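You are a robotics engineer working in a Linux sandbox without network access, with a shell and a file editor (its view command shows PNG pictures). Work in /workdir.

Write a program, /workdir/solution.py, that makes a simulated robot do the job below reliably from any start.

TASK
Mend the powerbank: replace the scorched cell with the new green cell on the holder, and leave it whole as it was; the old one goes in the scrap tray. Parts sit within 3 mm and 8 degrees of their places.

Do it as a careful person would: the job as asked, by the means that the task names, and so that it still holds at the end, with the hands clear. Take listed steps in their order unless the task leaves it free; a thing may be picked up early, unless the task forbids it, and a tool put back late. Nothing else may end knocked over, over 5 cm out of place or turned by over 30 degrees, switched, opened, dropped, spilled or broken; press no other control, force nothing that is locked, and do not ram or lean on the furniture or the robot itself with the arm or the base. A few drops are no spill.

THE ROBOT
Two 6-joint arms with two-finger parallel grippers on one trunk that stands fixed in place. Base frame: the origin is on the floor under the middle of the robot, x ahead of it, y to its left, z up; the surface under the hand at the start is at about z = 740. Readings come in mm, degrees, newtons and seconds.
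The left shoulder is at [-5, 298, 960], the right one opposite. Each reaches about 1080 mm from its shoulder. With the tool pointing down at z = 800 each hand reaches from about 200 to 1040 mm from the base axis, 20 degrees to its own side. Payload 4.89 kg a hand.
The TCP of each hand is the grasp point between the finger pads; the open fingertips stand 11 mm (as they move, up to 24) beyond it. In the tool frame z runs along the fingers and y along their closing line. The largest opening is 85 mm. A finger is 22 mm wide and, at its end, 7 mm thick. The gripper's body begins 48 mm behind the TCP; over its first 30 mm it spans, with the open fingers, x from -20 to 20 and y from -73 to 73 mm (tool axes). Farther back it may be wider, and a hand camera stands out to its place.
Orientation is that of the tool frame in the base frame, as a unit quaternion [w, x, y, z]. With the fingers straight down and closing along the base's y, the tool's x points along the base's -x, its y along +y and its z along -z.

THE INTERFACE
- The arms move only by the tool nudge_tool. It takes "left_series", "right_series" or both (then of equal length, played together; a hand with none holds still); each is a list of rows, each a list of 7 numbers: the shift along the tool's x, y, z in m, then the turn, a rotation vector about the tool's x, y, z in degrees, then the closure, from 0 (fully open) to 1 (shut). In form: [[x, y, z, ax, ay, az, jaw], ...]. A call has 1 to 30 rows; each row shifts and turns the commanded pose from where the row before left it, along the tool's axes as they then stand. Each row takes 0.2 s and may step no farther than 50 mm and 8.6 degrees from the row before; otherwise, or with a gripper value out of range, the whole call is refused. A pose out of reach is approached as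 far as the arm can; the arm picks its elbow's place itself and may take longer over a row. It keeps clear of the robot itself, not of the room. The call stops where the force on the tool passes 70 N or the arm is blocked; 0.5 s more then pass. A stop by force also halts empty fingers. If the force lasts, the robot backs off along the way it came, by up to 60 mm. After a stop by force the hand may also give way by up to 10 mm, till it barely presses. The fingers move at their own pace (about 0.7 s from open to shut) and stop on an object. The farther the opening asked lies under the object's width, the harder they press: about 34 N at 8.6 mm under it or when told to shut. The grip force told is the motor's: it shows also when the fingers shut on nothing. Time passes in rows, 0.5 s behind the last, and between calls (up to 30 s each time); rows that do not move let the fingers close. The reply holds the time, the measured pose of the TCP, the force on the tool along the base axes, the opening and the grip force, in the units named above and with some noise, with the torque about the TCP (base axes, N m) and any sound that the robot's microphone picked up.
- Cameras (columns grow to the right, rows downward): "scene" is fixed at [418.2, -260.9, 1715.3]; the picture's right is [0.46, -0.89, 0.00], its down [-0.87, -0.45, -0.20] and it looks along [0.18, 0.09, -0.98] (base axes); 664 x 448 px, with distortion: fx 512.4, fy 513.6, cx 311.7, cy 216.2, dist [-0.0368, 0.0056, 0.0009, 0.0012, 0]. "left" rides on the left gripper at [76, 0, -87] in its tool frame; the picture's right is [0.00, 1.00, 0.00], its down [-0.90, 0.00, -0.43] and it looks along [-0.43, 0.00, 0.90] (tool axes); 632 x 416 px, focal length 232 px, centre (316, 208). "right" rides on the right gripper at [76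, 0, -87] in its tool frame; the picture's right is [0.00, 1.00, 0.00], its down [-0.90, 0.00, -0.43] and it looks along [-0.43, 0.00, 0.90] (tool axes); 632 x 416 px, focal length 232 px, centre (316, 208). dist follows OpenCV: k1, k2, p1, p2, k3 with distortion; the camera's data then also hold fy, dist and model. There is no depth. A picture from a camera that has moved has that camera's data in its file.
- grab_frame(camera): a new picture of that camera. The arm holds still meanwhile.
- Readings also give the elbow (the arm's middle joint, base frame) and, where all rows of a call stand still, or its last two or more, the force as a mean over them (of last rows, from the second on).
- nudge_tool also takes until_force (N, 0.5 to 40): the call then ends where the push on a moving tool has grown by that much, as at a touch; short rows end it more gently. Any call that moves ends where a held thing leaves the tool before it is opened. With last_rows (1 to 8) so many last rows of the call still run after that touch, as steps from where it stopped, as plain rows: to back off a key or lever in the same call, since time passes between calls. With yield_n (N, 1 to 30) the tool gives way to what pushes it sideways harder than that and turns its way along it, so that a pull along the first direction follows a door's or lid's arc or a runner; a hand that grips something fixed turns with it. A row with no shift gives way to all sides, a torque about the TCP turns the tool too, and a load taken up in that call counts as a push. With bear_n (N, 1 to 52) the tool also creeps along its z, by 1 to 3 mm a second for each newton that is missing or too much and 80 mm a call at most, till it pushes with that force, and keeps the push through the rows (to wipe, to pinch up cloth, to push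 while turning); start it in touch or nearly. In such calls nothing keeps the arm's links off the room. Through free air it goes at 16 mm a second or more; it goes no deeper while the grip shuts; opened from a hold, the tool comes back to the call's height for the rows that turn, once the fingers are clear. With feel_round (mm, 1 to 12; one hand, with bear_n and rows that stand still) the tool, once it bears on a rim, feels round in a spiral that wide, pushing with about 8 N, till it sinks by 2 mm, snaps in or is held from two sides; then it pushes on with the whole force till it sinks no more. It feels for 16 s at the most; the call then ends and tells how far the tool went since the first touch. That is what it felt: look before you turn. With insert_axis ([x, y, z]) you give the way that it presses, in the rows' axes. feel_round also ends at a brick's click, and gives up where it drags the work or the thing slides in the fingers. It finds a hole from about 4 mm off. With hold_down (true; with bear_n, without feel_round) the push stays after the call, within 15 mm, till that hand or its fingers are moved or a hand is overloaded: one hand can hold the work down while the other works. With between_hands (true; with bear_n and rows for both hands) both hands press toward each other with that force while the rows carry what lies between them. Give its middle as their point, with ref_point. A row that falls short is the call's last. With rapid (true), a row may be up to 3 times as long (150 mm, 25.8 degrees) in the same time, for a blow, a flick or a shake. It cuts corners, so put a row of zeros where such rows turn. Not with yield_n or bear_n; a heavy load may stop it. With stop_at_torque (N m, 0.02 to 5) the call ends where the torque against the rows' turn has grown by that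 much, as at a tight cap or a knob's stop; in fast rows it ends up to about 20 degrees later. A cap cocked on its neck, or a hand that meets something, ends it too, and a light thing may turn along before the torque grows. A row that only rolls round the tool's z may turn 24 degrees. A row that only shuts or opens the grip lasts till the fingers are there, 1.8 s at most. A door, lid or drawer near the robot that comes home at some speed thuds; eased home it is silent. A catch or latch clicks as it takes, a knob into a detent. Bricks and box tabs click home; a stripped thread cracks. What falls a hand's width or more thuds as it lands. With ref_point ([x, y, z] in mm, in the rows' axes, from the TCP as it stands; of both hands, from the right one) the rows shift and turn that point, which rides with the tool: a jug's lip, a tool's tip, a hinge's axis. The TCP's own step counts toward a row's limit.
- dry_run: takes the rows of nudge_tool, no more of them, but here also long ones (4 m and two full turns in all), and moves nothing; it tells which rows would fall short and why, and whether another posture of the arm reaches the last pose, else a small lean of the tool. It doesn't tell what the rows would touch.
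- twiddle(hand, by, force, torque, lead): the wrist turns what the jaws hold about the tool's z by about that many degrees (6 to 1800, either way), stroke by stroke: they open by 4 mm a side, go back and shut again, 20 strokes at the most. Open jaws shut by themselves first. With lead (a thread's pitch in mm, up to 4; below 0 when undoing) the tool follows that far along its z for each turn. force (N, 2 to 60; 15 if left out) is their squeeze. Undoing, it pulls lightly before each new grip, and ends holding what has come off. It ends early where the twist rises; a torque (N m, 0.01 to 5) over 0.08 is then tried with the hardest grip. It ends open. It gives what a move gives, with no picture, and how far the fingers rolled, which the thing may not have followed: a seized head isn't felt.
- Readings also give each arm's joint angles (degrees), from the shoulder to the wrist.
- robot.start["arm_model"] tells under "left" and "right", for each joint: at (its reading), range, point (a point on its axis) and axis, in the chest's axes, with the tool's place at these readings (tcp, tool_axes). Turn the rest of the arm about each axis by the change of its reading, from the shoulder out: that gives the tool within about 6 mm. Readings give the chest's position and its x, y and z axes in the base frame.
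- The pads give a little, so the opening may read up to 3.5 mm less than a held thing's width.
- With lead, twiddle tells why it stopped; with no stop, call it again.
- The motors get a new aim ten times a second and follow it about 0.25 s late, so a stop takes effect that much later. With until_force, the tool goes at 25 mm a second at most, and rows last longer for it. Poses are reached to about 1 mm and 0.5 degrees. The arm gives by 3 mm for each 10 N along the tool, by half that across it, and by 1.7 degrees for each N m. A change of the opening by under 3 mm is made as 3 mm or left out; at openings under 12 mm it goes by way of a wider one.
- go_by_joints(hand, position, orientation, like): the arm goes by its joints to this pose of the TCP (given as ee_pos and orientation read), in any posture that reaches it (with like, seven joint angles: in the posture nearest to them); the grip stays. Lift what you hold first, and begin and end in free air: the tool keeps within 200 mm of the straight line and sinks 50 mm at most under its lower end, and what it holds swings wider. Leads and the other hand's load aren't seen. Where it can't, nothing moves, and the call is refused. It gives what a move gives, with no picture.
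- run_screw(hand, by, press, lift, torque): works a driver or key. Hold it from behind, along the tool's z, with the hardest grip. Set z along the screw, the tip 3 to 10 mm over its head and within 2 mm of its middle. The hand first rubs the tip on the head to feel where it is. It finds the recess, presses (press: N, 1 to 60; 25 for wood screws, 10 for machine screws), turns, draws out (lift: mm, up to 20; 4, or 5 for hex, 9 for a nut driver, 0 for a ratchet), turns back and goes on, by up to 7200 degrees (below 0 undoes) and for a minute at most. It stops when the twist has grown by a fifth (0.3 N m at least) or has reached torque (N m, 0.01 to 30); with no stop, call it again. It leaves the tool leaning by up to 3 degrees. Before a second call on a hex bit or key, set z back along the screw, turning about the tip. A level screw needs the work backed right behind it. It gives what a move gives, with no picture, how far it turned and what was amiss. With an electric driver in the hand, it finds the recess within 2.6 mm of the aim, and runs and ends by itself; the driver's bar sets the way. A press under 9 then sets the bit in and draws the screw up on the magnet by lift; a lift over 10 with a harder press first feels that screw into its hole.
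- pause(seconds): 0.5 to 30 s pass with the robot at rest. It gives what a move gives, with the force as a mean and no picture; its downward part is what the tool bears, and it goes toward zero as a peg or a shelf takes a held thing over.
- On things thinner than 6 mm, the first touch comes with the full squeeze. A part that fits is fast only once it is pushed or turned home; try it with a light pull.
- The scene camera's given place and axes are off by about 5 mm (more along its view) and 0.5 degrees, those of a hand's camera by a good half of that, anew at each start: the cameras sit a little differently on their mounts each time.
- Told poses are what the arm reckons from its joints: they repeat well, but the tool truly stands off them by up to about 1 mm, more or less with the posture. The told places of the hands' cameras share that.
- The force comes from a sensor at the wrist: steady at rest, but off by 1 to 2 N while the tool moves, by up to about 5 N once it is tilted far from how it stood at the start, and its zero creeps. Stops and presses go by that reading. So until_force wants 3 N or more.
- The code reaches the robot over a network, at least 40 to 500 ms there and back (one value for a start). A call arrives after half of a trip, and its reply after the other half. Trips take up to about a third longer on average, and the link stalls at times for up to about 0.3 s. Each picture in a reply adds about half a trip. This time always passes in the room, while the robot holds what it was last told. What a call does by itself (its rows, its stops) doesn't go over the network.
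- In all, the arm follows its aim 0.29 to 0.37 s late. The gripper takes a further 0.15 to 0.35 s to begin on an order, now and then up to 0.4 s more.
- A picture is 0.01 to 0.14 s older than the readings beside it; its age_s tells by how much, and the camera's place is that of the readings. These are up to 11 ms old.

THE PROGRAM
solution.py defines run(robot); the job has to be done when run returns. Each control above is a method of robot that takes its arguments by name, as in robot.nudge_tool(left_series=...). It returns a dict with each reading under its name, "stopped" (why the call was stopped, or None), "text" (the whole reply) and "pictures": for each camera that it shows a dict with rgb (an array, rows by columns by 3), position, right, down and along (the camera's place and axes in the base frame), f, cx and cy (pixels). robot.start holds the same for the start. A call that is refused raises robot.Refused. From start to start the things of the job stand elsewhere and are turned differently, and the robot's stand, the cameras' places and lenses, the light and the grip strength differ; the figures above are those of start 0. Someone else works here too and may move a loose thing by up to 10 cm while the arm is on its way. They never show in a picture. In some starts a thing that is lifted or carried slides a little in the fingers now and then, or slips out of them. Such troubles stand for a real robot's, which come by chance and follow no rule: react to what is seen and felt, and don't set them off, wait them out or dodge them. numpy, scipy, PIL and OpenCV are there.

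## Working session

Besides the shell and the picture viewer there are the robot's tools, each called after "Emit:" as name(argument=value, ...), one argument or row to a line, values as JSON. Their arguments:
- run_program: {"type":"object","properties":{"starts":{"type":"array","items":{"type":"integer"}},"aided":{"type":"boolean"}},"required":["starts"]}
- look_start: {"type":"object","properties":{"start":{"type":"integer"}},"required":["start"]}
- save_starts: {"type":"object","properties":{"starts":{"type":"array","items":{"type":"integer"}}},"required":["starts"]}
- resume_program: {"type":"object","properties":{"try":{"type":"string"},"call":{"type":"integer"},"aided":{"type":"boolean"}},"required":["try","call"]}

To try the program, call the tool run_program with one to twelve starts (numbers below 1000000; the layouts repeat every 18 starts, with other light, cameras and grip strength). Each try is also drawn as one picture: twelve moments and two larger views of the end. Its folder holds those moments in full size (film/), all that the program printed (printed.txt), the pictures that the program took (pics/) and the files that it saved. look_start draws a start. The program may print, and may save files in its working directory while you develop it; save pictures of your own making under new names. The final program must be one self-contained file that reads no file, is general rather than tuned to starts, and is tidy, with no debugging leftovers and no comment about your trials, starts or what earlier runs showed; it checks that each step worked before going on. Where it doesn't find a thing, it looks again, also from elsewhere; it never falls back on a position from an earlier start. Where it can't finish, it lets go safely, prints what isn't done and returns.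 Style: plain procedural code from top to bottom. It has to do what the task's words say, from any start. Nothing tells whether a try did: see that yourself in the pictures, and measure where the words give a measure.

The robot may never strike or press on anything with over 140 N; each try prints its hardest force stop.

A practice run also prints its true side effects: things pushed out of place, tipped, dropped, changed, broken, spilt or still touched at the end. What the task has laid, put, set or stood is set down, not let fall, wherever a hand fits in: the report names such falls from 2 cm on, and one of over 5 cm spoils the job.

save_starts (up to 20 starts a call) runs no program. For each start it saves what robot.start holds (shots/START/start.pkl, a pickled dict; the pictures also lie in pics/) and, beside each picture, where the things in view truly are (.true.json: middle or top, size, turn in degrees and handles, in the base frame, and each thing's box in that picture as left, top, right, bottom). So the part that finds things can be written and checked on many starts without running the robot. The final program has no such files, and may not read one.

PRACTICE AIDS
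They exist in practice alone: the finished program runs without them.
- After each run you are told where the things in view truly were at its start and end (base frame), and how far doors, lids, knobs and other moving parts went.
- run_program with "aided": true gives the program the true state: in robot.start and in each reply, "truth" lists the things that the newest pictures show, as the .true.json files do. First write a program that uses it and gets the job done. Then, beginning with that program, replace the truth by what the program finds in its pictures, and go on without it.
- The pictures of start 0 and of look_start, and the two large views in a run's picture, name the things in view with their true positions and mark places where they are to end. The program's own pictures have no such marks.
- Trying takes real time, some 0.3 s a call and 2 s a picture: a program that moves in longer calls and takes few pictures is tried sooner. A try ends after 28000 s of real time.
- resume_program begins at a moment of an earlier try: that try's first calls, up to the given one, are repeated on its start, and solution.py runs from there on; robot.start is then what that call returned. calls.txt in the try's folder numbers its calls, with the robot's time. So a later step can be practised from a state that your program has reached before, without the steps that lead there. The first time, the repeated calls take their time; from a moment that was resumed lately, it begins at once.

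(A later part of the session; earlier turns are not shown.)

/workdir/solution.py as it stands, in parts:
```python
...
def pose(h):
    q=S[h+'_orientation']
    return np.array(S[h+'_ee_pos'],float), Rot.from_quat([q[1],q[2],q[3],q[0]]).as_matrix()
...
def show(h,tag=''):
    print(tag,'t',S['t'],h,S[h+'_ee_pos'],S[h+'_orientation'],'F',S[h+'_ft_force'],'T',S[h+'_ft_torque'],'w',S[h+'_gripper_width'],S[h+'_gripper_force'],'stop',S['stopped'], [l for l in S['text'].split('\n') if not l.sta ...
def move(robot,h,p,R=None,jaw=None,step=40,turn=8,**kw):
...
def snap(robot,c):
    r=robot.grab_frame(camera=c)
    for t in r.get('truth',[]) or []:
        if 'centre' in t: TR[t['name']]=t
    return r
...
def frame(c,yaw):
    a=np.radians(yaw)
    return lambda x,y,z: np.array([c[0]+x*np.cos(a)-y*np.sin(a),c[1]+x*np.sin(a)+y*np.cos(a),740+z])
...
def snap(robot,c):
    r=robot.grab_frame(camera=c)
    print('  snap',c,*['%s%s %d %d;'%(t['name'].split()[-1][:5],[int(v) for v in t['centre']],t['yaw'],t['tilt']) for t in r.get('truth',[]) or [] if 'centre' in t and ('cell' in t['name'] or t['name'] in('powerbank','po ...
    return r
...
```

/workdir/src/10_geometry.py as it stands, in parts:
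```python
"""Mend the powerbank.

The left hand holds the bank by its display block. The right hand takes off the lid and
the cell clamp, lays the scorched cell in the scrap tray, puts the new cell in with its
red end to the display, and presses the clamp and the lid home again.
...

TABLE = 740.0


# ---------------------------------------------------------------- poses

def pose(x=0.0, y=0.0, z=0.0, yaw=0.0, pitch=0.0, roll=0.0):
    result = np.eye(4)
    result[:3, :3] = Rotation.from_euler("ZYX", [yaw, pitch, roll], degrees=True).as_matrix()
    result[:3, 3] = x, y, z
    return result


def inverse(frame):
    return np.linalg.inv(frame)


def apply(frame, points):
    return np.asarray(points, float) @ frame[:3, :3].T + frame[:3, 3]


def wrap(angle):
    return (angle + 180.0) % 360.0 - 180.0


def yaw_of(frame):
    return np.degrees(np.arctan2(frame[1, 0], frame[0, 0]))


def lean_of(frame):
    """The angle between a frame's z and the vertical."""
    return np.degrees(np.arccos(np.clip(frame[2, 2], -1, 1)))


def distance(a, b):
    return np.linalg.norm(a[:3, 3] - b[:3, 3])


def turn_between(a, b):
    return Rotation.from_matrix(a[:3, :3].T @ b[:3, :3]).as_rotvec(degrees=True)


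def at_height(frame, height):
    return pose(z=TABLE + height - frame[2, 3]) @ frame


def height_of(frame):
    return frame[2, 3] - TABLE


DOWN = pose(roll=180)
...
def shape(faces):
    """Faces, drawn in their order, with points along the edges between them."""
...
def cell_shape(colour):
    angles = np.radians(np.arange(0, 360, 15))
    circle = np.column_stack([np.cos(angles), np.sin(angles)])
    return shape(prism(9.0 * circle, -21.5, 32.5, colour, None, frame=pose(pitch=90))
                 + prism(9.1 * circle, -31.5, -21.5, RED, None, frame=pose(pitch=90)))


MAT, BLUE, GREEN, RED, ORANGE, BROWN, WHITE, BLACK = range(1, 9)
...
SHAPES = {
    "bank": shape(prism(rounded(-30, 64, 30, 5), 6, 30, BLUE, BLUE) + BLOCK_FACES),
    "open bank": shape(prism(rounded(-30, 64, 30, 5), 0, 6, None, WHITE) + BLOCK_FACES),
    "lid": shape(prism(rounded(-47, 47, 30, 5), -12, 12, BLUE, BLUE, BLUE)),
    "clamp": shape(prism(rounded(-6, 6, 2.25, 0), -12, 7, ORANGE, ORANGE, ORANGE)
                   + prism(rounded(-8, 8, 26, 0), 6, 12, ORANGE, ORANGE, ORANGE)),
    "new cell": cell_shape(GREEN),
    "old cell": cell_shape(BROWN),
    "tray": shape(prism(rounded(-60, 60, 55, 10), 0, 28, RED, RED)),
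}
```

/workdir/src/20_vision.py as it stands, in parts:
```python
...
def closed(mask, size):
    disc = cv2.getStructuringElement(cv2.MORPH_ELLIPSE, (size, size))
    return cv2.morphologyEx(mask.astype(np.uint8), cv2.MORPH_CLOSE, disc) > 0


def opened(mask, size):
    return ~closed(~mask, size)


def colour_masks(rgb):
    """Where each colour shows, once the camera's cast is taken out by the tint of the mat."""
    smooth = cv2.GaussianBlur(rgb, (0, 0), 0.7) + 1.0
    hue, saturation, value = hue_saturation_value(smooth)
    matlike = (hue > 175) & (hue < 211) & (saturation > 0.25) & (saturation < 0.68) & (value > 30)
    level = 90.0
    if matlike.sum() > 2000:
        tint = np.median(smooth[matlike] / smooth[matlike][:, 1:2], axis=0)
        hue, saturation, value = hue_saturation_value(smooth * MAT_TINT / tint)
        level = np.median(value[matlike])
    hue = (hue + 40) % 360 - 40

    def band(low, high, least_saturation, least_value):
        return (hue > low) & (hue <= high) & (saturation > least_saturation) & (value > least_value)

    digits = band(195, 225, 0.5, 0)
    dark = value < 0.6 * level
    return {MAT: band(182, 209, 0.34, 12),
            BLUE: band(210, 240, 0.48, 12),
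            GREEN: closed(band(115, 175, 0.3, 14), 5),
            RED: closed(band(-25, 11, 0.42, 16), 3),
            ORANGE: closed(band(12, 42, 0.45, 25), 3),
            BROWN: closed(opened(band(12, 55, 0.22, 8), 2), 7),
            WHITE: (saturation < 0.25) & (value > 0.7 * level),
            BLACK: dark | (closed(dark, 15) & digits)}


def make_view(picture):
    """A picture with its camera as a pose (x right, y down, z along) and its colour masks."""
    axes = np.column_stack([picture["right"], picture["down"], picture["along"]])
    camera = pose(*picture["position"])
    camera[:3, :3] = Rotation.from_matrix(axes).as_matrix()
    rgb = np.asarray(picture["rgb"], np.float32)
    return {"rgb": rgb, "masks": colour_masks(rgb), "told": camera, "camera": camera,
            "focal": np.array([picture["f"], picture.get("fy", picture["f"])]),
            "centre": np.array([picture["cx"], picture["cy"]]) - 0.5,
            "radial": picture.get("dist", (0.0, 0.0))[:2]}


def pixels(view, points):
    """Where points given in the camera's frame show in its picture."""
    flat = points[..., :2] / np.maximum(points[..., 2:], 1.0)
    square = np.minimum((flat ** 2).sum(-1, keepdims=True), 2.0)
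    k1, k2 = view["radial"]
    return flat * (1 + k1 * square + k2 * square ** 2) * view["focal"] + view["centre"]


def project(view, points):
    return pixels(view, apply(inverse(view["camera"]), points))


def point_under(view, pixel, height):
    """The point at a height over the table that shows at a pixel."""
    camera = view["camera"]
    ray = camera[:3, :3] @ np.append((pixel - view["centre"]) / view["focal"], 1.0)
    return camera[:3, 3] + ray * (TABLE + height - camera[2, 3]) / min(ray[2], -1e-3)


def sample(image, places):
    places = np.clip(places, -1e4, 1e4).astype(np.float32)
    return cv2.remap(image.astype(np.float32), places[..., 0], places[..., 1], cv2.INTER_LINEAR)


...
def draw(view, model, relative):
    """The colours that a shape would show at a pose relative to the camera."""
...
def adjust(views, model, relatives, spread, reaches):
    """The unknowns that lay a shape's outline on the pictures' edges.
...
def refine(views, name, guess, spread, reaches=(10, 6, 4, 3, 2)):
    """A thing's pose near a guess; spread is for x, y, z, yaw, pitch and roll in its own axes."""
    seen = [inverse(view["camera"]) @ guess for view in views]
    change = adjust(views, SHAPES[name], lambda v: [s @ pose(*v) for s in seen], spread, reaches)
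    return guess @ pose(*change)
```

View /workdir/view/a.png

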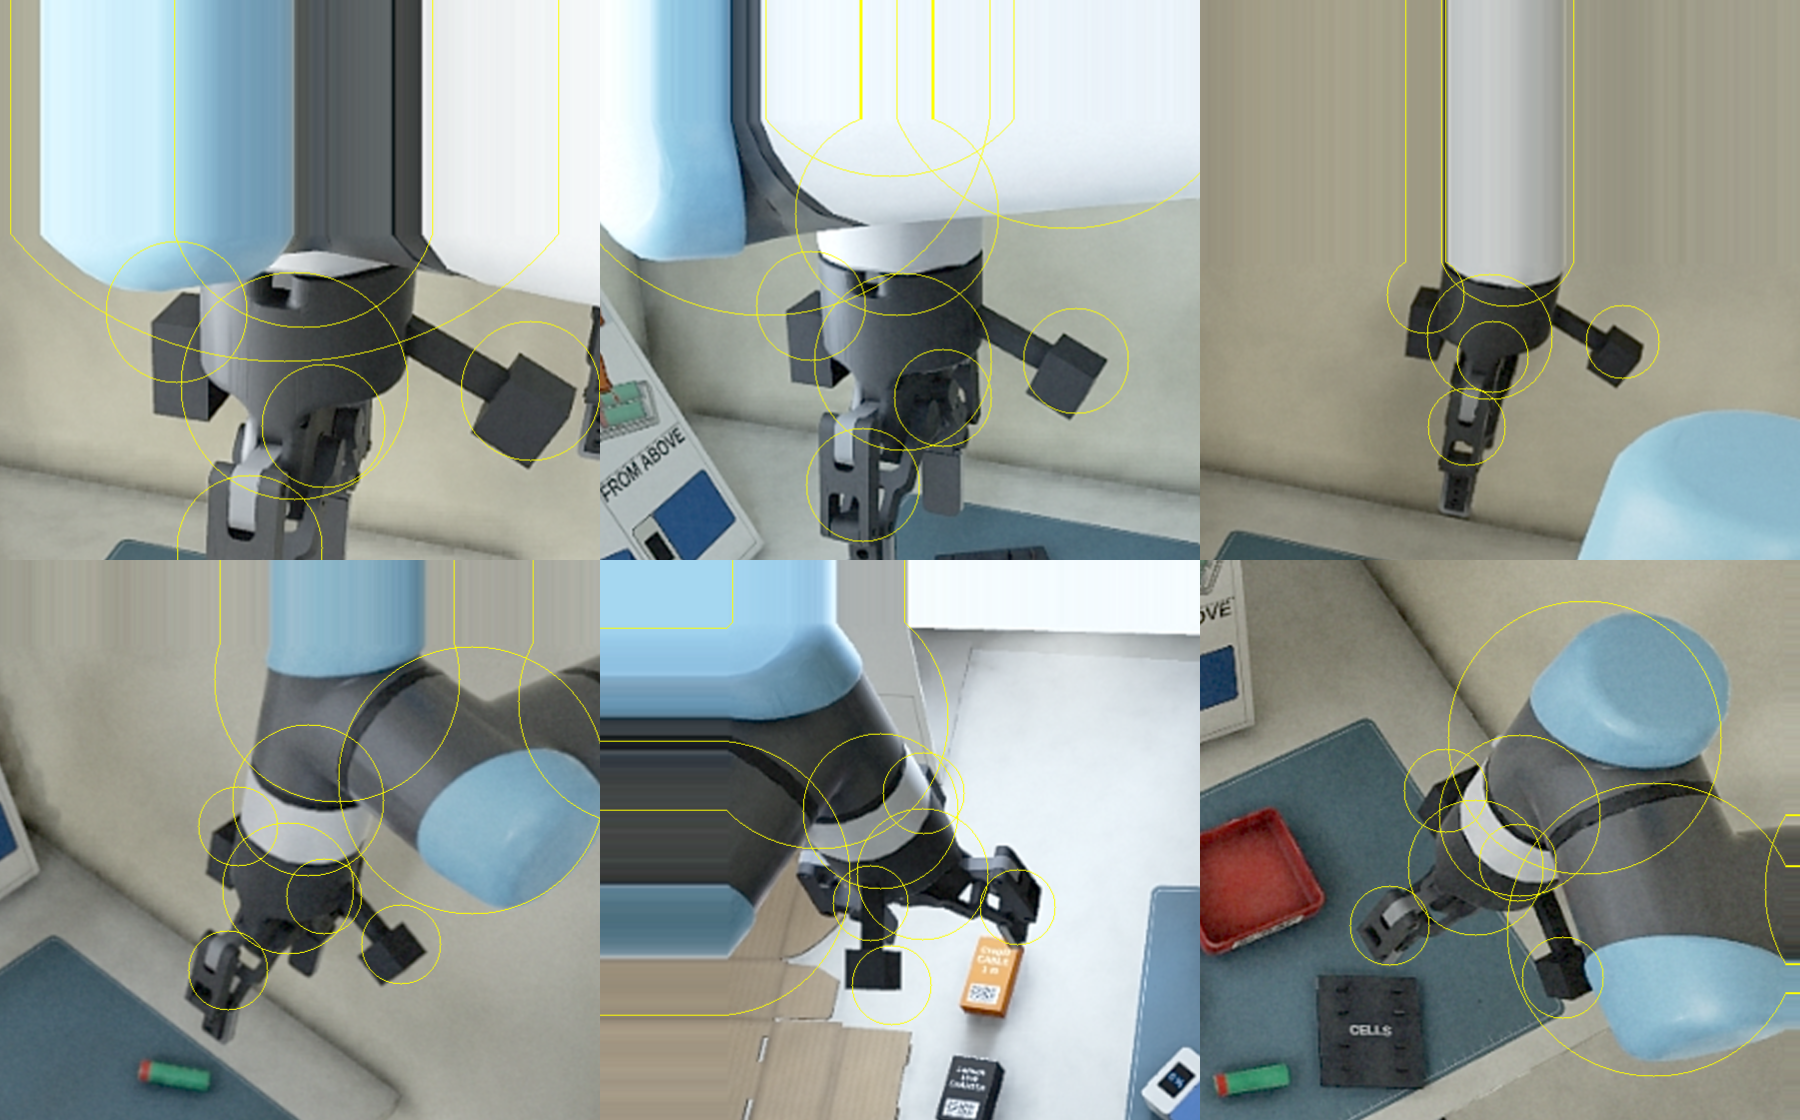

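```bash
cd /workdir && python3 - <<'E'
import re
p='src/20_vision.py'; s=open(p).read()
s=s.replace('''    digits = band(195, 225, 0.5, 0)
    dark = value < 0.6 * level
    return {MAT: band(182, 209, 0.34, 12),
            BLUE: band(210, 240, 0.48, 12),
            GREEN: closed(band(115, 175, 0.3, 14), 5),
            RED: closed(band(-25, 11, 0.42, 16), 3),
            ORANGE: closed(band(12, 42, 0.45, 25), 3),
            BROWN: closed(opened(band(12, 55, 0.22, 8), 2), 7),
''','''    digits = band(195, 225, 0.5, 0)
    dark = value < 0.6 * level
    orange = band(12, 42, 0.68, 25) | band(12, 42, 0.35, 1.5 * level)
    return {MAT: band(182, 209, 0.34, 12),
            BLUE: band(210, 240, 0.5, 12) | band(211, 232, 0.33, 1.1 * level),
            GREEN: closed(band(115, 175, 0.3, 14), 5),
            RED: closed(band(-25, 11, 0.42, 16), 3),
            ORANGE: closed(orange, 3),
            BROWN: closed(opened(band(12, 55, 0.22, 8) & ~band(12, 42, 0.74, 50), 3), 7),
''')
s=s.replace('''            "focal": np.array([picture["f"], picture.get("fy", picture["f"])]),
            "centre": np.array([picture["cx"], picture["cy"]]) - 0.5,
            "radial": picture.get("dist", (0.0, 0.0))[:2]}''','''            "focal": picture["f"], "centre": np.array([picture["cx"], picture["cy"]]) - 0.5}''')
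s=s.replace('''    flat = points[..., :2] / np.maximum(points[..., 2:], 1.0)
    square = np.minimum((flat ** 2).sum(-1, keepdims=True), 2.0)
    k1, k2 = view["radial"]
    return flat * (1 + k1 * square + k2 * square ** 2) * view["focal"] + view["centre"]
''','''    return points[..., :2] / np.maximum(points[..., 2:], 1.0) * view["focal"] + view["centre"]
''')
s+='''

def likeness(view, name, place):
    """From 0 to 1, how well a picture agrees with a thing lying at a pose."""
    canvas = draw(view, SHAPES[name], inverse(view["camera"]) @ place)
    x, y, width, height = cv2.boundingRect(canvas)
    if width * height < 30:
        return 0.0
    window = np.s_[max(y - 6, 0):y + height + 6, max(x - 6, 0):x + width + 6]
    canvas = canvas[window]
    colours, areas = np.unique(canvas[canvas > 0], return_counts=True)
    filled = [view["masks"][colour][window][canvas == colour].mean() for colour in colours]
    gap = cv2.distanceTransform((canvas == 0).astype(np.uint8), cv2.DIST_L2, 3)
    fringe = view["masks"][MAIN_COLOUR[name]][window][(gap > 1.5) & (gap < 5)]
    return np.average(filled, weights=np.sqrt(areas)) - fringe.sum() / max(fringe.size, 1)


def candidates(view, name, lifts):
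    """Rough poses of a thing, a few for each patch of its colour that lies on or near the mat."""
    model, colour = SHAPES[name], MAIN_COLOUR[name]
    own = model["points"][model["colours"][model["inner"]] == colour]
    extent = np.sort(np.ptp(own, axis=0))
    mask = opened(view["masks"][colour], 3).astype(np.uint8)
    _, _, sizes, centres = cv2.connectedComponentsWithStats(mask)
    found = []
    for area, centre in zip(sizes[1:, cv2.CC_STAT_AREA], centres[1:]):
        point = point_under(view, centre, 15)
        scale = apply(inverse(view["camera"]), point)[2] / view["focal"]
        if off_mat(point) > 130 or not 0.12 < area * scale ** 2 / (extent[1] * extent[2]) < 4:
            continue
        for rest in RESTS[name]:
            guesses = []
            for lift in lifts:
                for yaw in range(-180, 180, 15):
                    turned = pose(z=lift, yaw=yaw) @ rest
                    middle = apply(turned, own.mean(0))
                    guesses.append(pose(*(point_under(view, centre, middle[2]) - middle)) @ turned)
            found.append(guesses)
    return found


def search(views, name, others=()):
    """The likeliest pose of a thing in some pictures, and its likeness. It is none of the others."""
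    def mean_likeness(place):
        return np.mean([likeness(view, name, place) for view in views])

    loose = len(views) > 1 and name in SEATED
    spread = [10, 10, 8, 15, 15, 15] if loose else [10, 10, 1, 15, 0.3, 0.3]
    best, best_score = None, -1.0
    for guesses in candidates(views[0], name, (0, 10, 20, 30) if loose else (0,)):
        for place in sorted(guesses, key=mean_likeness)[-3:]:
            place = refine(views, name, refine(views, name, place, spread), spread)
            score = mean_likeness(place) - 0.002 * off_mat(place[:3, 3])
            if score > best_score and all(distance(place, other) > 10 for other in others):
                best, best_score = place, score
    return best, best_score
'''
s=s.replace('''    """A thing's pose near a guess; spread is for x, y, z, yaw, pitch and roll in its own axes."""
    seen = [inverse(view["camera"]) @ guess for view in views]
    change = adjust(views, SHAPES[name], lambda v: [s @ pose(*v) for s in seen], spread, reaches)
    return guess @ pose(*change)
''','''    """A thing's pose near a guess; spread is for x, y, z, yaw, pitch and roll in level axes."""
    level = pose(*guess[:3, 3], yaw_of(guess))
    lying = inverse(level) @ guess
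    seen = [inverse(view["camera"]) @ level for view in views]
    change = adjust(views, SHAPES[name], lambda v: [s @ pose(*v) @ lying for s in seen], spread, reaches)
    place = level @ pose(*change) @ lying
    if name in CELLS:
        return pose(*place[:3, 3], yaw_of(place), -np.degrees(np.arcsin(place[2, 0])))
    return place
''')
open(p,'w').write(s)
p='src/10_geometry.py'; s=open(p).read()
s=s.replace('''    "old cell": cell_shape(BROWN),
''','''    "good cell": cell_shape(GREEN),
    "old cell": cell_shape(BROWN),
''')
s+='''MAIN_COLOUR = {"bank": BLUE, "open bank": BLACK, "lid": BLUE, "clamp": ORANGE, "tray": RED,
               "new cell": GREEN, "good cell": GREEN, "old cell": BROWN}
CELLS = ("new cell", "good cell", "old cell")
SEATED = ("lid", "clamp") + CELLS

# The ways in which each thing can lie on the table.
RESTS = {"bank": [pose()], "open bank": [pose()], "tray": [pose()], "lid": [pose(z=12)],
         "clamp": [pose(z=12), pose(z=10.9, roll=-37), pose(z=8, pitch=90), pose(z=12, roll=180)],
         **{name: [pose(z=9)] for name in CELLS}}
'''
s=s.replace('''TABLE = 740.0
''','''TABLE = 740.0

state = {}


class Trouble(Exception):
    """A step did not work out."""
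''')
open(p,'w').write(s)
E
cat > src/30_arms.py <<'E'


# ---------------------------------------------------------------- room for the arms

GRID_STEP = 2.5
GRID_CORNER = np.array([100.0, -900.0])
GRID = GRID_CORNER + GRID_STEP * np.stack(np.mgrid[:440, :560], axis=-1)
THINGS_TOP = 31.0
LEAFLET_TOP, LEAFLET_SLOPE = 270.0, 0.5

# Balls (x, y, z, radius in the tool's frame) round the gripper's body and its camera.
BODY_BALLS = [(0, 0, -90, 41), (0, 0, -160, 44), (-42, 0, -98, 26), (81, 0, -98, 22)]


def off_mat(points):
    """How far points lie outside the mat; 0 on it."""
    low, high = state["mat"]
    flat = np.asarray(points)[..., :2]
    return np.maximum(np.maximum(low - flat, flat - high).max(-1), 0)


def fingertip(opening):
    """How far the fingertips stand beyond the TCP."""
    return 24 - 57 * (1 - np.sqrt(1 - (opening / 114 - 0.105) ** 2))


def wrist(hand, goal):
    """For a tool pose: the arm's bearing, its last joint's turn, and the centres of its wrist joints."""
    side = 1 if hand == "left" else -1
    centre = apply(goal, [0, 0, -242])
    x, y, _ = centre - state["shoulder"][hand]
    bearing = np.arctan2(y, x) + side * np.arcsin(min(133 / np.hypot(x, y), 1))
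    across = np.array([-np.sin(bearing), np.cos(bearing), 0])
    link = np.cross(across, goal[:3, 2])
    link /= np.linalg.norm(link)
    twist = np.arctan2(link @ goal[:3, 1], link @ goal[:3, 0])
    joints = centre + np.array([0 * link, 100 * link, 100 * link + side * 133 * across])
    return np.degrees(bearing), np.degrees(twist), joints


def hand_balls(goal, opening):
    """Balls that fill a gripper at a tool pose."""
    tip = fingertip(opening)
    finger = [(6, opening / 2 + 4, tip - 6, 6), (-6, opening / 2 + 4, tip - 6, 6),
              (0, opening / 2 + 6, tip - 28, 12), (0, 0.3 * opening + 25, -48, 22)]
    balls = np.array(finger + [(x, -y, z, r) for x, y, z, r in finger] + BODY_BALLS, float)
    return np.column_stack([apply(goal, balls[:, :3]), balls[:, 3]])


def arm_balls(hand, goal, opening):
    joints = wrist(hand, goal)[2]
    return np.vstack([hand_balls(goal, opening), np.column_stack([joints, np.full(3, 64)])])


def usable(hand, goal, opening=85.0):
    """Whether an arm reaches a pose, clear of the table, the wall and the leaflet behind the mat."""
    _, twist, joints = wrist(hand, goal)
    if abs(twist) > 166 or not 200 < np.linalg.norm(joints[2] - state["shoulder"][hand]) < 805:
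        return False
    x, y, z, radius = arm_balls(hand, goal, opening).T
    height = z - TABLE
    low, high = state["mat"]
    in_leaflet = (x + 1.12 * radius > high[0] + LEAFLET_SLOPE * height) & (height - radius < LEAFLET_TOP)
    in_leaflet &= (y - radius < high[1] + 110) & (goal[0, 3] < high[0] - 10)
    in_wall = y - radius < low[1] - 170
    in_table = (height - radius < 8) & (radius > 20)
    return not (in_leaflet | in_wall | in_table).any()


def hands_apart(right, opening, left=None):
    """Whether the right hand at a pose keeps clear of the left arm."""
    own = arm_balls("right", right, opening)
    other = arm_balls("left", tool("left") if left is None else left, 60.0)
    gaps = np.linalg.norm(own[:, None, :3] - other[:, :3], axis=2) - own[:, None, 3] - other[:, 3]
    return gaps.min() > 10


def on_grid(view, mask):
    """A picture's mask laid out on the table."""
    points = np.dstack([GRID, np.full(GRID.shape[:2], TABLE)])
    return sample(mask, project(view, points)) > 0.5


def free_room(name, place):
    """For each place on the table, how far off the nearest thing is, leaving one thing out."""
    view = state["survey"]
    corners = pixels(view, apply(inverse(view["camera"]) @ place, SHAPES[name]["corners"]))
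    own = cv2.fillConvexPoly(np.zeros(view["rgb"].shape[:2], np.uint8),
                             cv2.convexHull(np.round(corners).astype(np.int32)), 1)
    own = cv2.dilate(own, np.ones((9, 9), np.uint8)) > 0
    low, high = state["mat"]
    rim = ((GRID < low + 10) | (GRID > high - 10)).any(-1)
    free = on_grid(view, view["masks"][MAT] | own) | (on_grid(view, view["masks"][WHITE]) & rim)
    return ndimage.distance_transform_edt(closed(free, 5)) * GRID_STEP


def thing_balls(name, place):
    points = apply(place, SHAPES[name]["points"][::12])
    return np.column_stack([points[:, :2], np.full(len(points), TABLE), np.full(len(points), 2.0)])


def margin(room, balls, shifts=np.zeros((1, 2))):
    """For each shift over the table, the least gap between some balls and the things that lie there."""
    over = np.maximum(balls[:, 2] - TABLE - THINGS_TOP, 0)
    low = over < balls[:, 3]
    cells = (balls[low, :2] + shifts[:, None] - GRID_CORNER) / GRID_STEP
    gaps = sample(room, cells[..., ::-1]) - np.sqrt(balls[low, 3] ** 2 - over[low] ** 2)
    return gaps.min(1)


def mat_points(border):
    low, high = state["mat"]
    return np.mgrid[low[0] + border:high[0] - border:8, low[1] + border:high[1] - border:8].reshape(2, -1).T


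# ---------------------------------------------------------------- moving

def tool(hand):
    result = pose(*state["reply"][hand + "_ee_pos"])
    w, x, y, z = state["reply"][hand + "_orientation"]
    result[:3, :3] = Rotation.from_quat([x, y, z, w]).as_matrix()
    return result


def opening_of(hand):
    return state["reply"][hand + "_gripper_width"]


def nudge(hand, rows, **options):
    rows = [[float(value) for value in row] + [state["jaw"][hand]] for row in rows]
    try:
        state["reply"] = state["robot"].nudge_tool(**{hand + "_series": rows}, **options)
    except state["robot"].Refused as refusal:
        raise Trouble(f"a move was refused: {refusal}") from refusal
    load = state["load"]
    if load and hand == "right":
        state["places"][load["name"]] = tool("right") @ load["pose"]
        if opening_of("right") < load["width"] - 5:
            state["load"] = None
            raise Trouble(f"the {load['name']} slipped out of the fingers")
    return state["reply"]["stopped"]


def set_opening(hand, opening):
    state["jaw"][hand] = float(np.clip(1 - opening / 85, 0, 1))
    nudge(hand, [np.zeros(6)])


def path(hand, start, goal, step):
    """Poses along a straight way that turns the way round which the wrist allows."""
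    quarter = pose(yaw=90)
    swing = sum(wrist(hand, goal)[:2]) - sum(wrist(hand, start)[:2])
    swing += wrap(yaw_of(goal @ quarter) - yaw_of(start @ quarter) - swing)
    lean = turn_between(start, pose(yaw=-swing) @ goal)
    count = int(max(distance(start, goal) / step, (abs(swing) + np.linalg.norm(lean)) / 8)) + 1
    poses = []
    for share in np.linspace(0, 1, count + 1):
        between = pose(*(start[:3, 3] * (1 - share) + goal[:3, 3] * share), swing * share)
        between[:3, :3] @= start[:3, :3] @ Rotation.from_rotvec(lean * share, degrees=True).as_matrix()
        poses.append(between)
    return poses


def move(hand, goal, step=35.0, until_force=None):
    """Go straight to a pose. With until_force, tell whether a touch ended the move."""
    poses = path(hand, tool(hand), goal, step)
    rows = [np.append((inverse(a) @ b)[:3, 3] / 1000, turn_between(a, b)) for a, b in zip(poses, poses[1:])]
    options = {"until_force": until_force} if until_force else {}
    for first in range(0, len(rows), 30):
        stopped = nudge(hand, rows[first:first + 30], **options)
        if stopped and until_force:
            return True
        if stopped:
            raise Trouble(f"the {hand} arm was {stopped}")
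    if not until_force and distance(tool(hand), goal) > 8:
        raise Trouble(f"the {hand} arm fell short of its aim")
    return False


def settle(goal):
    """Bring the right hand to a pose as closely as it goes."""
    for _ in range(3):
        move("right", goal, step=10)
        if distance(tool("right"), goal) < 0.3 and np.linalg.norm(turn_between(tool("right"), goal)) < 0.3:
            return


def rise(hand, height, step=20.0):
    if height_of(tool(hand)) < height - 2:
        move(hand, at_height(tool(hand), height), step)


def travel(goal):
    """Take the right hand over the things on the table, and round the left arm, to a pose."""
    def clear(way):
        return all(hands_apart(between, opening_of("right"))
                   for a, b in zip(way, way[1:]) for between in path("right", a, b, 25)[1:])

    rise("right", min(height_of(goal), 75))
    start = tool("right")
    ways = [[start, goal]]
    if state["holding"]:
        x, y, _ = apply(state["bank"], [110, 0, 0])
        ways += [[start, pose(x - end[0, 3], y - end[1, 3], 0) @ end, goal] for end in (start, goal)]
        ways = [way for way in ways if clear(way) and all(usable("right", stop) for stop in way[1:-1])]
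    if not ways:
        let_go_of_bank()
        ways = [[start, goal]]
    for stop in ways[0][1:]:
        move("right", stop, step=25 if state["load"] else 40)
E
cat > src/40_look.py <<'E'


# ---------------------------------------------------------------- looking

FLAT = [8, 8, 0.01, 10, 0.01, 0.01]
MOUNT = [3, 3, 6, 0.4, 0.4, 0.4]
SURE = {"bank": 0.7, "open bank": 0.45, "lid": 0.7, "clamp": 0.6, "tray": 0.6,
        "new cell": 0.55, "good cell": 0.55, "old cell": 0.45}


def look(hand):
    view = make_view(state["robot"].grab_frame(camera=hand)["pictures"][hand])
    view["camera"] = view["told"] @ state["mount"][hand]
    return view


def mat_in(views):
    """The corners of as much of the mat as some pictures show, or None."""
    seen = opened(np.any([on_grid(view, view["masks"][MAT]) for view in views], axis=0), 3)
    patches, count = ndimage.label(opened(closed(seen, 5), 9))
    areas = ndimage.sum(patches > 0, patches, range(1, count + 1)) * GRID_STEP ** 2
    if not count or areas.max() < 15000:
        return None
    return np.percentile(GRID[patches == np.argmax(areas) + 1], [0.3, 99.7], axis=0)


def survey_pose(side=0.0):
    low, high = state["mat"]
    return pose(low[0] + 165, (low[1] + high[1]) / 2 + side, TABLE + 310, 180) @ DOWN


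def survey():
    """Take a picture of the whole mat."""
    travel(survey_pose())
    state["survey"] = look("right")


def find_mat():
    state["mat"] = mat_in([make_view(state["robot"].start["pictures"][hand]) for hand in ("left", "right")])
    park_left()
    for y in (-250, -450, -50):
        if state["mat"] is None:
            move("right", pose(560, y, TABLE + 340, 180) @ DOWN)
            state["mat"] = mat_in([look("right")])
    for _ in range(3):
        before = state["mat"]
        if before is None:
            raise Trouble("the mat is nowhere to be seen")
        survey()
        state["mat"] = mat_in([state["survey"]])
        if state["mat"] is not None and np.abs(state["mat"] - before).max() < 40:
            return
    raise Trouble("the mat cannot be made out")


def close_views(point):
    """Two pictures of a place from close by."""
    headings = [180, 225, 135, 270, 90]
    if state["holding"] and np.linalg.norm(point - state["bank"][:3, 3]) < 100:
        headings.insert(0, yaw_of(state["bank"]))
    pairs = [[pose(*point[:2], TABLE + 105, heading) @ pose(back, side) @ DOWN for side in (-35, 35)]
             for back in (-15, 25, 65) for heading in headings]
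    pairs = [pair for pair in pairs if all(usable("right", goal) for goal in pair)]
    if not pairs:
        raise Trouble("a thing lies out of reach")
    views = []
    for goal in max(pairs, key=lambda pair: all(hands_apart(goal, 85) for goal in pair)):
        rise("right", 75)
        state["jaw"]["right"] = 0.0
        travel(goal)
        views.append(look("right"))
    return views


def remember(name, place):
    """Note where a thing is. The lid and the clamp look the same both ways round: keep their way."""
    before = state["places"].get(name)
    if name in ("lid", "clamp") and before is not None and before[:3, 1] @ place[:3, 1] < 0:
        place = place @ pose(yaw=180)
    state["places"][name] = place
    return place


def locate(name):
    """Find a thing: where it was last seen, or else anywhere on the table."""
    others = [place for other, place in state["places"].items() if other != name and other in CELLS]
    others = others if name in CELLS else []
    rough = state["places"].get(name)
    if rough is None:
        rough = search([state["survey"]], name, others)[0]
    for side in (0, -110, 110, None):
        for _ in range(2 if rough is not None else 0):
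            place, score = search(close_views(rough[:3, 3]), name, others)
            if score < 0.3:
                break
            if score > SURE[name] and np.linalg.norm((place - rough)[:2, 3]) < 45:
                return remember(name, place)
            rough = place
        if side is not None:
            travel(survey_pose(side))
            rough = search([look("right")], name, others)[0]
    raise Trouble(f"the {name} is nowhere to be seen")


def still_there(name, place):
    """Check with a new picture that a thing has not been moved since it was found."""
    view = look("right")
    now = refine([view], name, place, FLAT, reaches=(6, 4, 3, 2))
    if distance(now, place) > 2.5 or likeness(view, name, now) < SURE[name] - 0.2:
        raise Trouble(f"the {name} is no longer where it was")


def calibrate():
    """Find how the right camera truly sits on its hand, from the bank seen from several sides."""
    bank = at_height(locate("bank"), 0)
    x, y, _ = apply(bank, [0, 0, 0])
    views = []
    for heading, height in ((180, 130), (110, 60), (180, 55), (250, 60)):
        goals = [pose(x - back, y, TABLE + height, heading) @ DOWN for back in range(0, 120, 15)]
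        travel(max(goals, key=lambda goal: usable("right", goal)))
        views.append(look("right"))
    seen = [inverse(view["told"]) @ bank for view in views]
    found = adjust(views, SHAPES["bank"],
                   lambda v: [inverse(pose(*v[:6])) @ s @ pose(v[6], v[7], 0, v[8]) for s in seen],
                   MOUNT + [8, 8, 5], (16, 10, 6, 4, 3, 2, 2))
    bank = bank @ pose(found[6], found[7], 0, found[8])
    for view in views:
        view["camera"] = view["told"] @ pose(*found[:6])
        if likeness(view, "bank", bank) < SURE["bank"] or distance(refine([view], "bank", bank, FLAT), bank) > 1.2:
            raise Trouble("the pictures of the bank do not agree")
    state["mount"]["right"] = pose(*found[:6])
    state["bank"] = state["places"]["bank"] = bank


def in_hand(hands=("right",)):
    """Measure how the load sits in the right hand's fingers."""
    load = state["load"]
    name, held = load["name"], tool("right") @ load["pose"]
    views = [look(hand) for hand in hands]
    spread = [6, 6, 6, 3, 10, 3] if len(views) > 1 else [6, 6, 3, 3, 4, 3]
    places = [refine(views, name, held, spread, reaches=(12, 8, 5, 3, 2, 2))]
    if min(likeness(view, name, places[0]) for view in views) < SURE[name]:
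        places += [refine(views, name, held @ pose(x, 0, z, pitch=pitch), spread, reaches=(12, 8, 5, 3, 2, 2))
                   for x in (-8, 0, 8) for z in (-6, 0) for pitch in (-20, 0, 20)]
    place = max(places, key=lambda place: sum(likeness(view, name, place) for view in views))
    load["pose"] = inverse(tool("right")) @ place
    return load["pose"]
E
cat > src/50_steps.py <<'E'


# ---------------------------------------------------------------- picking up and setting down

CARRY = 40.0

# For each thing: its width in the grip, the opening to come with, and the TCP's place in its frame.
GRIPS = {"bank": (60, 76, pose(5, 0, 21.5)), "open bank": (60, 76, pose(-47, 0, 26)),
         "lid": (60, 74, pose(z=11)), "clamp": (52, 64, pose(z=17)),
         **{name: (18, 27, pose(z=21.3)) for name in CELLS}}


def lowest(name, place):
    return apply(place, SHAPES[name]["corners"])[:, 2].min() - TABLE


def usual_grip(name, place):
    return place @ GRIPS[name][2] @ DOWN


def clamp_grips(place):
    """Grips on the clamp's bar however it lies, those nearest to the usual one first."""
    bar = place @ pose(z=9)
    for pitch in (0, 20, -20, 45, -45, 65, -65, 90, -90, 135, -135, 160, -160):
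        for yaw, width in ((0, 52), (180, 52), (90, 16), (270, 16)):
            grip = bar @ pose(yaw=yaw, pitch=pitch) @ pose(z=8) @ DOWN
            tips = apply(grip, [(x, y, fingertip(width)) for x in (-11, 11) for y in (-width / 2 - 7, width / 2 + 7)])
            grip = pose(z=max(lowest("clamp", place) + TABLE + 2 - tips[:, 2].min(), 0)) @ grip
            x, _, z = apply(inverse(grip), bar[:3, 3])
            if lean_of(grip @ DOWN) < 52 and abs(grip[2, 1]) < 0.35 and abs(x) < 9 and z < fingertip(width) - 0.5:
                yield grip, width, width + 12


def choose_grip(name, place):
    """The best grip that the right arm can take: the tool's pose, the width held and the opening."""
    width, opening, _ = GRIPS[name]
    if name == "clamp":
        grips = list(clamp_grips(place))
    else:
        grips = [(usual_grip(name, place) @ pose(yaw=yaw), width, opening) for yaw in (0, 180)]
    grips = [grip for grip in grips if usable("right", grip[0], grip[2])]
    if name == "clamp" and lean_of(place) > 10:
        room = free_room(name, place)
        grips.sort(key=lambda grip: margin(room, np.vstack([hand_balls(grip[0], grip[2]),
                                                            thing_balls(name, place)]))[0] < 0)
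    if not grips:
        raise Trouble(f"there is no way to grip the {name}")
    return grips[0]


def grasp(name, place, width):
    """Shut the right hand on a thing and check that it is held."""
    set_opening("right", 0)
    if not width - 4 < opening_of("right") < width + 2.5:
        raise Trouble(f"the fingers did not close on the {name}")
    held = inverse(tool("right")) @ place
    held[1, 3] = 0
    state["load"] = {"name": name, "width": width, "pose": held, "from": place}


def lift(clearance=CARRY):
    """Draw the load straight up, gently at first, till it clears what lies on the table."""
    name = state["load"]["name"]
    needed = clearance - lowest(name, tool("right") @ state["load"]["pose"])
    goal = pose(z=max(needed, 0)) @ tool("right")
    if needed > 12 and move("right", pose(z=10) @ tool("right"), step=1.5, until_force=35):
        raise Trouble(f"the {name} does not come free")
    move("right", goal, step=8)


def pick_up(name, place, clearance=CARRY):
    """Grip a thing that lies loose, and lift it."""
    grip, width, opening = choose_grip(name, place)
    before = grip @ pose(z=-24)
    rise("right", 75)
    state["jaw"]["right"] = 0.0
    travel(at_height(before, max(height_of(before), 75)))
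    still_there(name, place)
    set_opening("right", opening)
    settle(before)
    if move("right", grip, step=4, until_force=5) and distance(tool("right"), grip) > 2:
        raise Trouble(f"the fingers met something on the way to the {name}")
    grasp(name, place, width)
    lift(clearance)


def carry_over(place, clearance=CARRY):
    """Carry the load to just above a pose."""
    name = state["load"]["name"]
    travel(pose(z=clearance - lowest(name, place)) @ place @ inverse(state["load"]["pose"]))


def release(opening):
    state["load"] = None
    set_opening("right", opening)
    move("right", tool("right") @ pose(z=-24), step=6)


def set_down(place):
    """Lower the load, which hangs over a pose, till it touches there, and let go of it."""
    load = state["load"]
    goal = place @ inverse(load["pose"])
    if height_of(tool("right")) > height_of(goal) + 8:
        if move("right", pose(z=5) @ goal, step=5, until_force=4):
            raise Trouble(f"something is in the way under the {load['name']}")
    if not move("right", pose(z=-6) @ goal, step=1, until_force=3):
        raise Trouble(f"the {load['name']} did not touch down")
    release(load["width"] + 12)


def choose_spot(name):
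    """A free place on the mat for the load, from which it can be taken up again in the usual grip."""
    load = state["load"]
    room = free_room(name, load["from"])
    points = mat_points(45)
    away = np.linalg.norm(points - state["bank"][:2, 3], axis=1)
    rests = [RESTS[name][0]] + [pose(z=8, pitch=pitch) for pitch in (90, -90) if name == "clamp"]
    left = state["bank"] @ HOLD
    for rest in rests:
        options = []
        for turn in range(-180, 180, 30):
            place = pose(0, 0, TABLE, yaw_of(state["bank"]) + turn) @ rest
            grips = [(place @ inverse(load["pose"]), load["width"] + 12)]
            if rest is rests[0]:
                grips.append((usual_grip(name, place), GRIPS[name][1]))
            if lean_of(grips[0][0] @ DOWN) > 52:
                continue
            gaps = margin(room, np.vstack([thing_balls(name, place)] + [hand_balls(*grip) for grip in grips]), points)
            merits = np.minimum(gaps, 28) - 0.04 * away - 0.04 * abs(turn)
            options += [(merit, point, place, grips) for merit, point in zip(merits[gaps > 3], points[gaps > 3])]
        for _, point, place, grips in sorted(options, key=lambda option: -option[0]):
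            there = pose(*point)
            if all(usable("right", there @ grip, opening) and hands_apart(there @ grip, 85, left)
                   for grip, opening in grips):
                return there @ place
    raise Trouble(f"there is no free place for the {name}")


def set_aside():
    spot = choose_spot(state["load"]["name"])
    carry_over(spot)
    in_hand()
    set_down(spot)


# ---------------------------------------------------------------- holding the bank

HOLD = pose(-57, 0, 23) @ DOWN @ pose(pitch=55)
WATCH = pose(17, 0, 85) @ DOWN


def bank_name():
    return "bank" if state["lid on"] else "open bank"


def park_left():
    rise("left", 110)
    move("left", pose(470, 230, TABLE + 250, -100) @ DOWN @ pose(pitch=55), step=40)


def let_go_of_bank():
    """Open the left hand and take it out of the way."""
    state["holding"] = False
    if height_of(tool("left")) < 200:
        set_opening("left", 78)
        move("left", tool("left") @ pose(z=-35), step=10)
        park_left()


def holdable(bank):
    """Whether both arms can work on the bank where it lies."""
    return (-150 < yaw_of(bank) < -30 and wrist("left", bank @ HOLD)[1] > 0
            and all(usable("left", bank @ HOLD @ pose(z=back), 78) for back in (0, -35))
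            and all(usable("right", bank @ pose(25, y, z) @ DOWN, 74) for y in (-15, 15) for z in (30, 90)))


def bank_balls(bank):
    """Balls that fill the bank and the hands that work on it."""
    return np.vstack([thing_balls("bank", bank), hand_balls(bank @ HOLD, 78),
                      hand_balls(bank @ pose(11, 0, 22) @ DOWN, 76)])


def shift_bank(bank, goal):
    """Move the bank with the right hand, lifting it no higher than its way calls for."""
    name = bank_name()
    room = free_room("bank", bank)
    width, opening, _ = GRIPS[name]
    grips = [usual_grip(name, np.eye(4)) @ pose(yaw=yaw) for yaw in (0, 180)]
    grips = [grip for grip in grips if all(usable("right", end @ grip, opening) for end in (bank, goal))]
    if not grips:
        raise Trouble("the bank cannot be reached")
    way = min((path("right", bank @ grip, goal @ grip, 10) for grip in grips), key=len)
    held = inverse(way[0]) @ bank
    swept = np.vstack([np.vstack([thing_balls("bank", stop @ held), hand_balls(stop, width)]) for stop in way])
    clearance = 5 if margin(room, swept)[0] > 2 else CARRY
    travel(at_height(way[0], 80))
    still_there(name, bank)
    set_opening("right", opening)
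    if move("right", way[0], step=5, until_force=5) and distance(tool("right"), way[0]) > 2:
        raise Trouble("the fingers met something on the way to the bank")
    grasp(name, bank, width)
    lift(clearance)
    move("right", pose(z=clearance) @ way[-1], step=15)
    set_down(goal)


def make_room(bank):
    """Where the hands cannot work on the bank as it lies, move it as little as that takes."""
    room = free_room("bank", bank)
    if holdable(bank) and margin(room, bank_balls(bank))[0] > 0:
        return bank
    points = np.vstack([bank[:2, 3], mat_points(40)])
    away = np.linalg.norm(points - bank[:2, 3], axis=1)
    options = []
    for yaw in [yaw_of(bank)] + list(range(-140, -35, 5)):
        gaps = margin(room, bank_balls(pose(0, 0, TABLE, yaw)), points)
        costs = away + abs(wrap(yaw - yaw_of(bank))) - 2 * np.minimum(gaps, 15)
        options += [(cost, *point, yaw) for cost, point in zip(costs[gaps > 4], points[gaps > 4])]
    for _, x, y, yaw in sorted(options):
        goal = pose(x, y, TABLE, yaw)
        if all(holdable(pose(5) @ goal @ pose(yaw=turn)) for turn in (-3, 3)):
            state.setdefault("home", bank)
            shift_bank(bank, goal)
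            return at_height(locate(bank_name()), 0)
    raise Trouble("there is no room to work on the bank")


def hold_bank():
    """Grip the display block with the left hand, then measure the bank and the left camera's seat."""
    if state["holding"]:
        return
    name = bank_name()
    let_go_of_bank()
    state["places"][name] = state["bank"]
    bank = at_height(locate(name), 0)
    survey()
    bank = state["bank"] = make_room(bank)
    if not holdable(bank):
        raise Trouble("the bank does not lie where it was put")
    travel(bank @ WATCH)
    grip = bank @ HOLD
    state["jaw"]["left"] = 1 - 78 / 85
    move("left", at_height(grip @ pose(z=-35), 110), step=40)
    move("left", grip @ pose(z=-35), step=20)
    still_there(name, bank)
    if move("left", grip, step=5, until_force=6) and distance(tool("left"), grip) > 3:
        raise Trouble("the left hand met something on the way to the bank")
    set_opening("left", 0)
    if abs(opening_of("left") - 59) > 3.5:
        raise Trouble("the left hand did not close on the bank")
    views = [look("right")]
    move("right", bank @ pose(5, 0, 55) @ DOWN)
    views.append(look("right"))
    bank = refine(views, name, bank, FLAT)
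    left = look("left")
    seen = inverse(left["told"]) @ bank
    mount = pose(*adjust([left], SHAPES[name], lambda v: [inverse(pose(*v)) @ seen], MOUNT, (20, 12, 6, 4, 3, 2)))
    left["camera"] = left["told"] @ mount
    if min(likeness(view, name, bank) for view in views + [left]) < SURE[name]:
        raise Trouble("the bank does not lie in the left hand as it should")
    state["mount"]["left"] = mount
    state["bank"], state["holding"] = bank, True


# ---------------------------------------------------------------- the steps of the job

def seat_of(name):
    heights = {"lid": 18.0, "clamp": 15.0}
    side = {"old cell": 1, "new cell": 1, "good cell": -1}.get(name, 0) * state["side"]
    return state["bank"] @ pose(17, 14 * side, heights.get(name, 11.5))


def bank_views():
    """Pictures of the held bank from both hands."""
    hold_bank()
    rise("right", 75)
    state["jaw"]["right"] = 0.0
    travel(state["bank"] @ WATCH)
    return [look("right"), look("left")]


def sits(views, name):
    """Whether the pictures show a part in its seat."""
    seat = seat_of(name)
    place = refine(views, name, seat, [3, 3, 3, 4, 4, 4], reaches=(6, 4, 3, 2))
    x, y, z = (inverse(seat) @ place)[:3, 3]
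    good = (max(abs(x), abs(y)) < 2.5 and abs(z) < (2 if name in CELLS else 1)
            and np.linalg.norm(turn_between(seat, place)) < 4
            and np.mean([likeness(view, name, place) for view in views]) > SURE[name] - 0.1)
    if good:
        state["places"][name] = seat
    return good


def over_bank(name, place):
    x, y, _ = apply(inverse(state["bank"]) @ place, SHAPES[name]["points"]).T
    return ((np.abs(x) < 70) & (np.abs(y) < 46)).any()


def pull_out(name):
    """Grip a part in its seat and draw it out."""
    width, opening, _ = GRIPS[name]
    seat = seat_of(name)
    grip = usual_grip(name, seat)
    if name in CELLS:
        opening, grip = 21, usual_grip(name, seat @ pose(y=state["side"]))
    set_opening("right", opening)
    settle(grip @ pose(z=-22))
    if move("right", grip, step=2.5, until_force=4) and distance(tool("right"), grip) > 1.8:
        raise Trouble(f"the fingers met something on the way to the {name}")
    grasp(name, seat, width)
    lift()


def take_off(name):
    """Take the lid or the clamp off the bank and stand it on the mat."""
    hold_bank()
    survey()
    if sits(bank_views(), name):
        state["lid on"] = False
        pull_out(name)
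    else:
        place = locate(name)
        if not over_bank(name, place):
            return
        pick_up(name, place)
    set_aside()


def find_scorched_side():
    views = bank_views()
    scores = {}
    for side in (-1, 1):
        state["side"] = side
        scores[side] = sum(likeness(view, name, seat_of(name)) for view in views for name in ("old cell", "good cell"))
    state["side"] = max(scores, key=scores.get)
    if abs(scores[1] - scores[-1]) < 0.6:
        raise Trouble("it is not clear which cell is the scorched one")
    for name in ("old cell", "good cell"):
        state["places"][name] = seat_of(name)


def in_tray(tray, place):
    x, y, z = (inverse(tray) @ place)[:3, 3]
    return max(abs(x), abs(y)) < 50 and z < 19


def scrap_old_cell():
    """Lay the scorched cell in the middle of the scrap tray."""
    name = "old cell"
    tray = locate("tray")
    if distance(state["places"][name], seat_of(name)) < 45 and sits(bank_views(), name):
        pull_out(name)
    else:
        place = locate(name)
        if in_tray(tray, place):
            return
        pick_up(name, place)
    for _ in range(3):
        spots = [at_height(tray, 12) @ pose(yaw=yaw) for yaw in (0, 90, 180, 270)]
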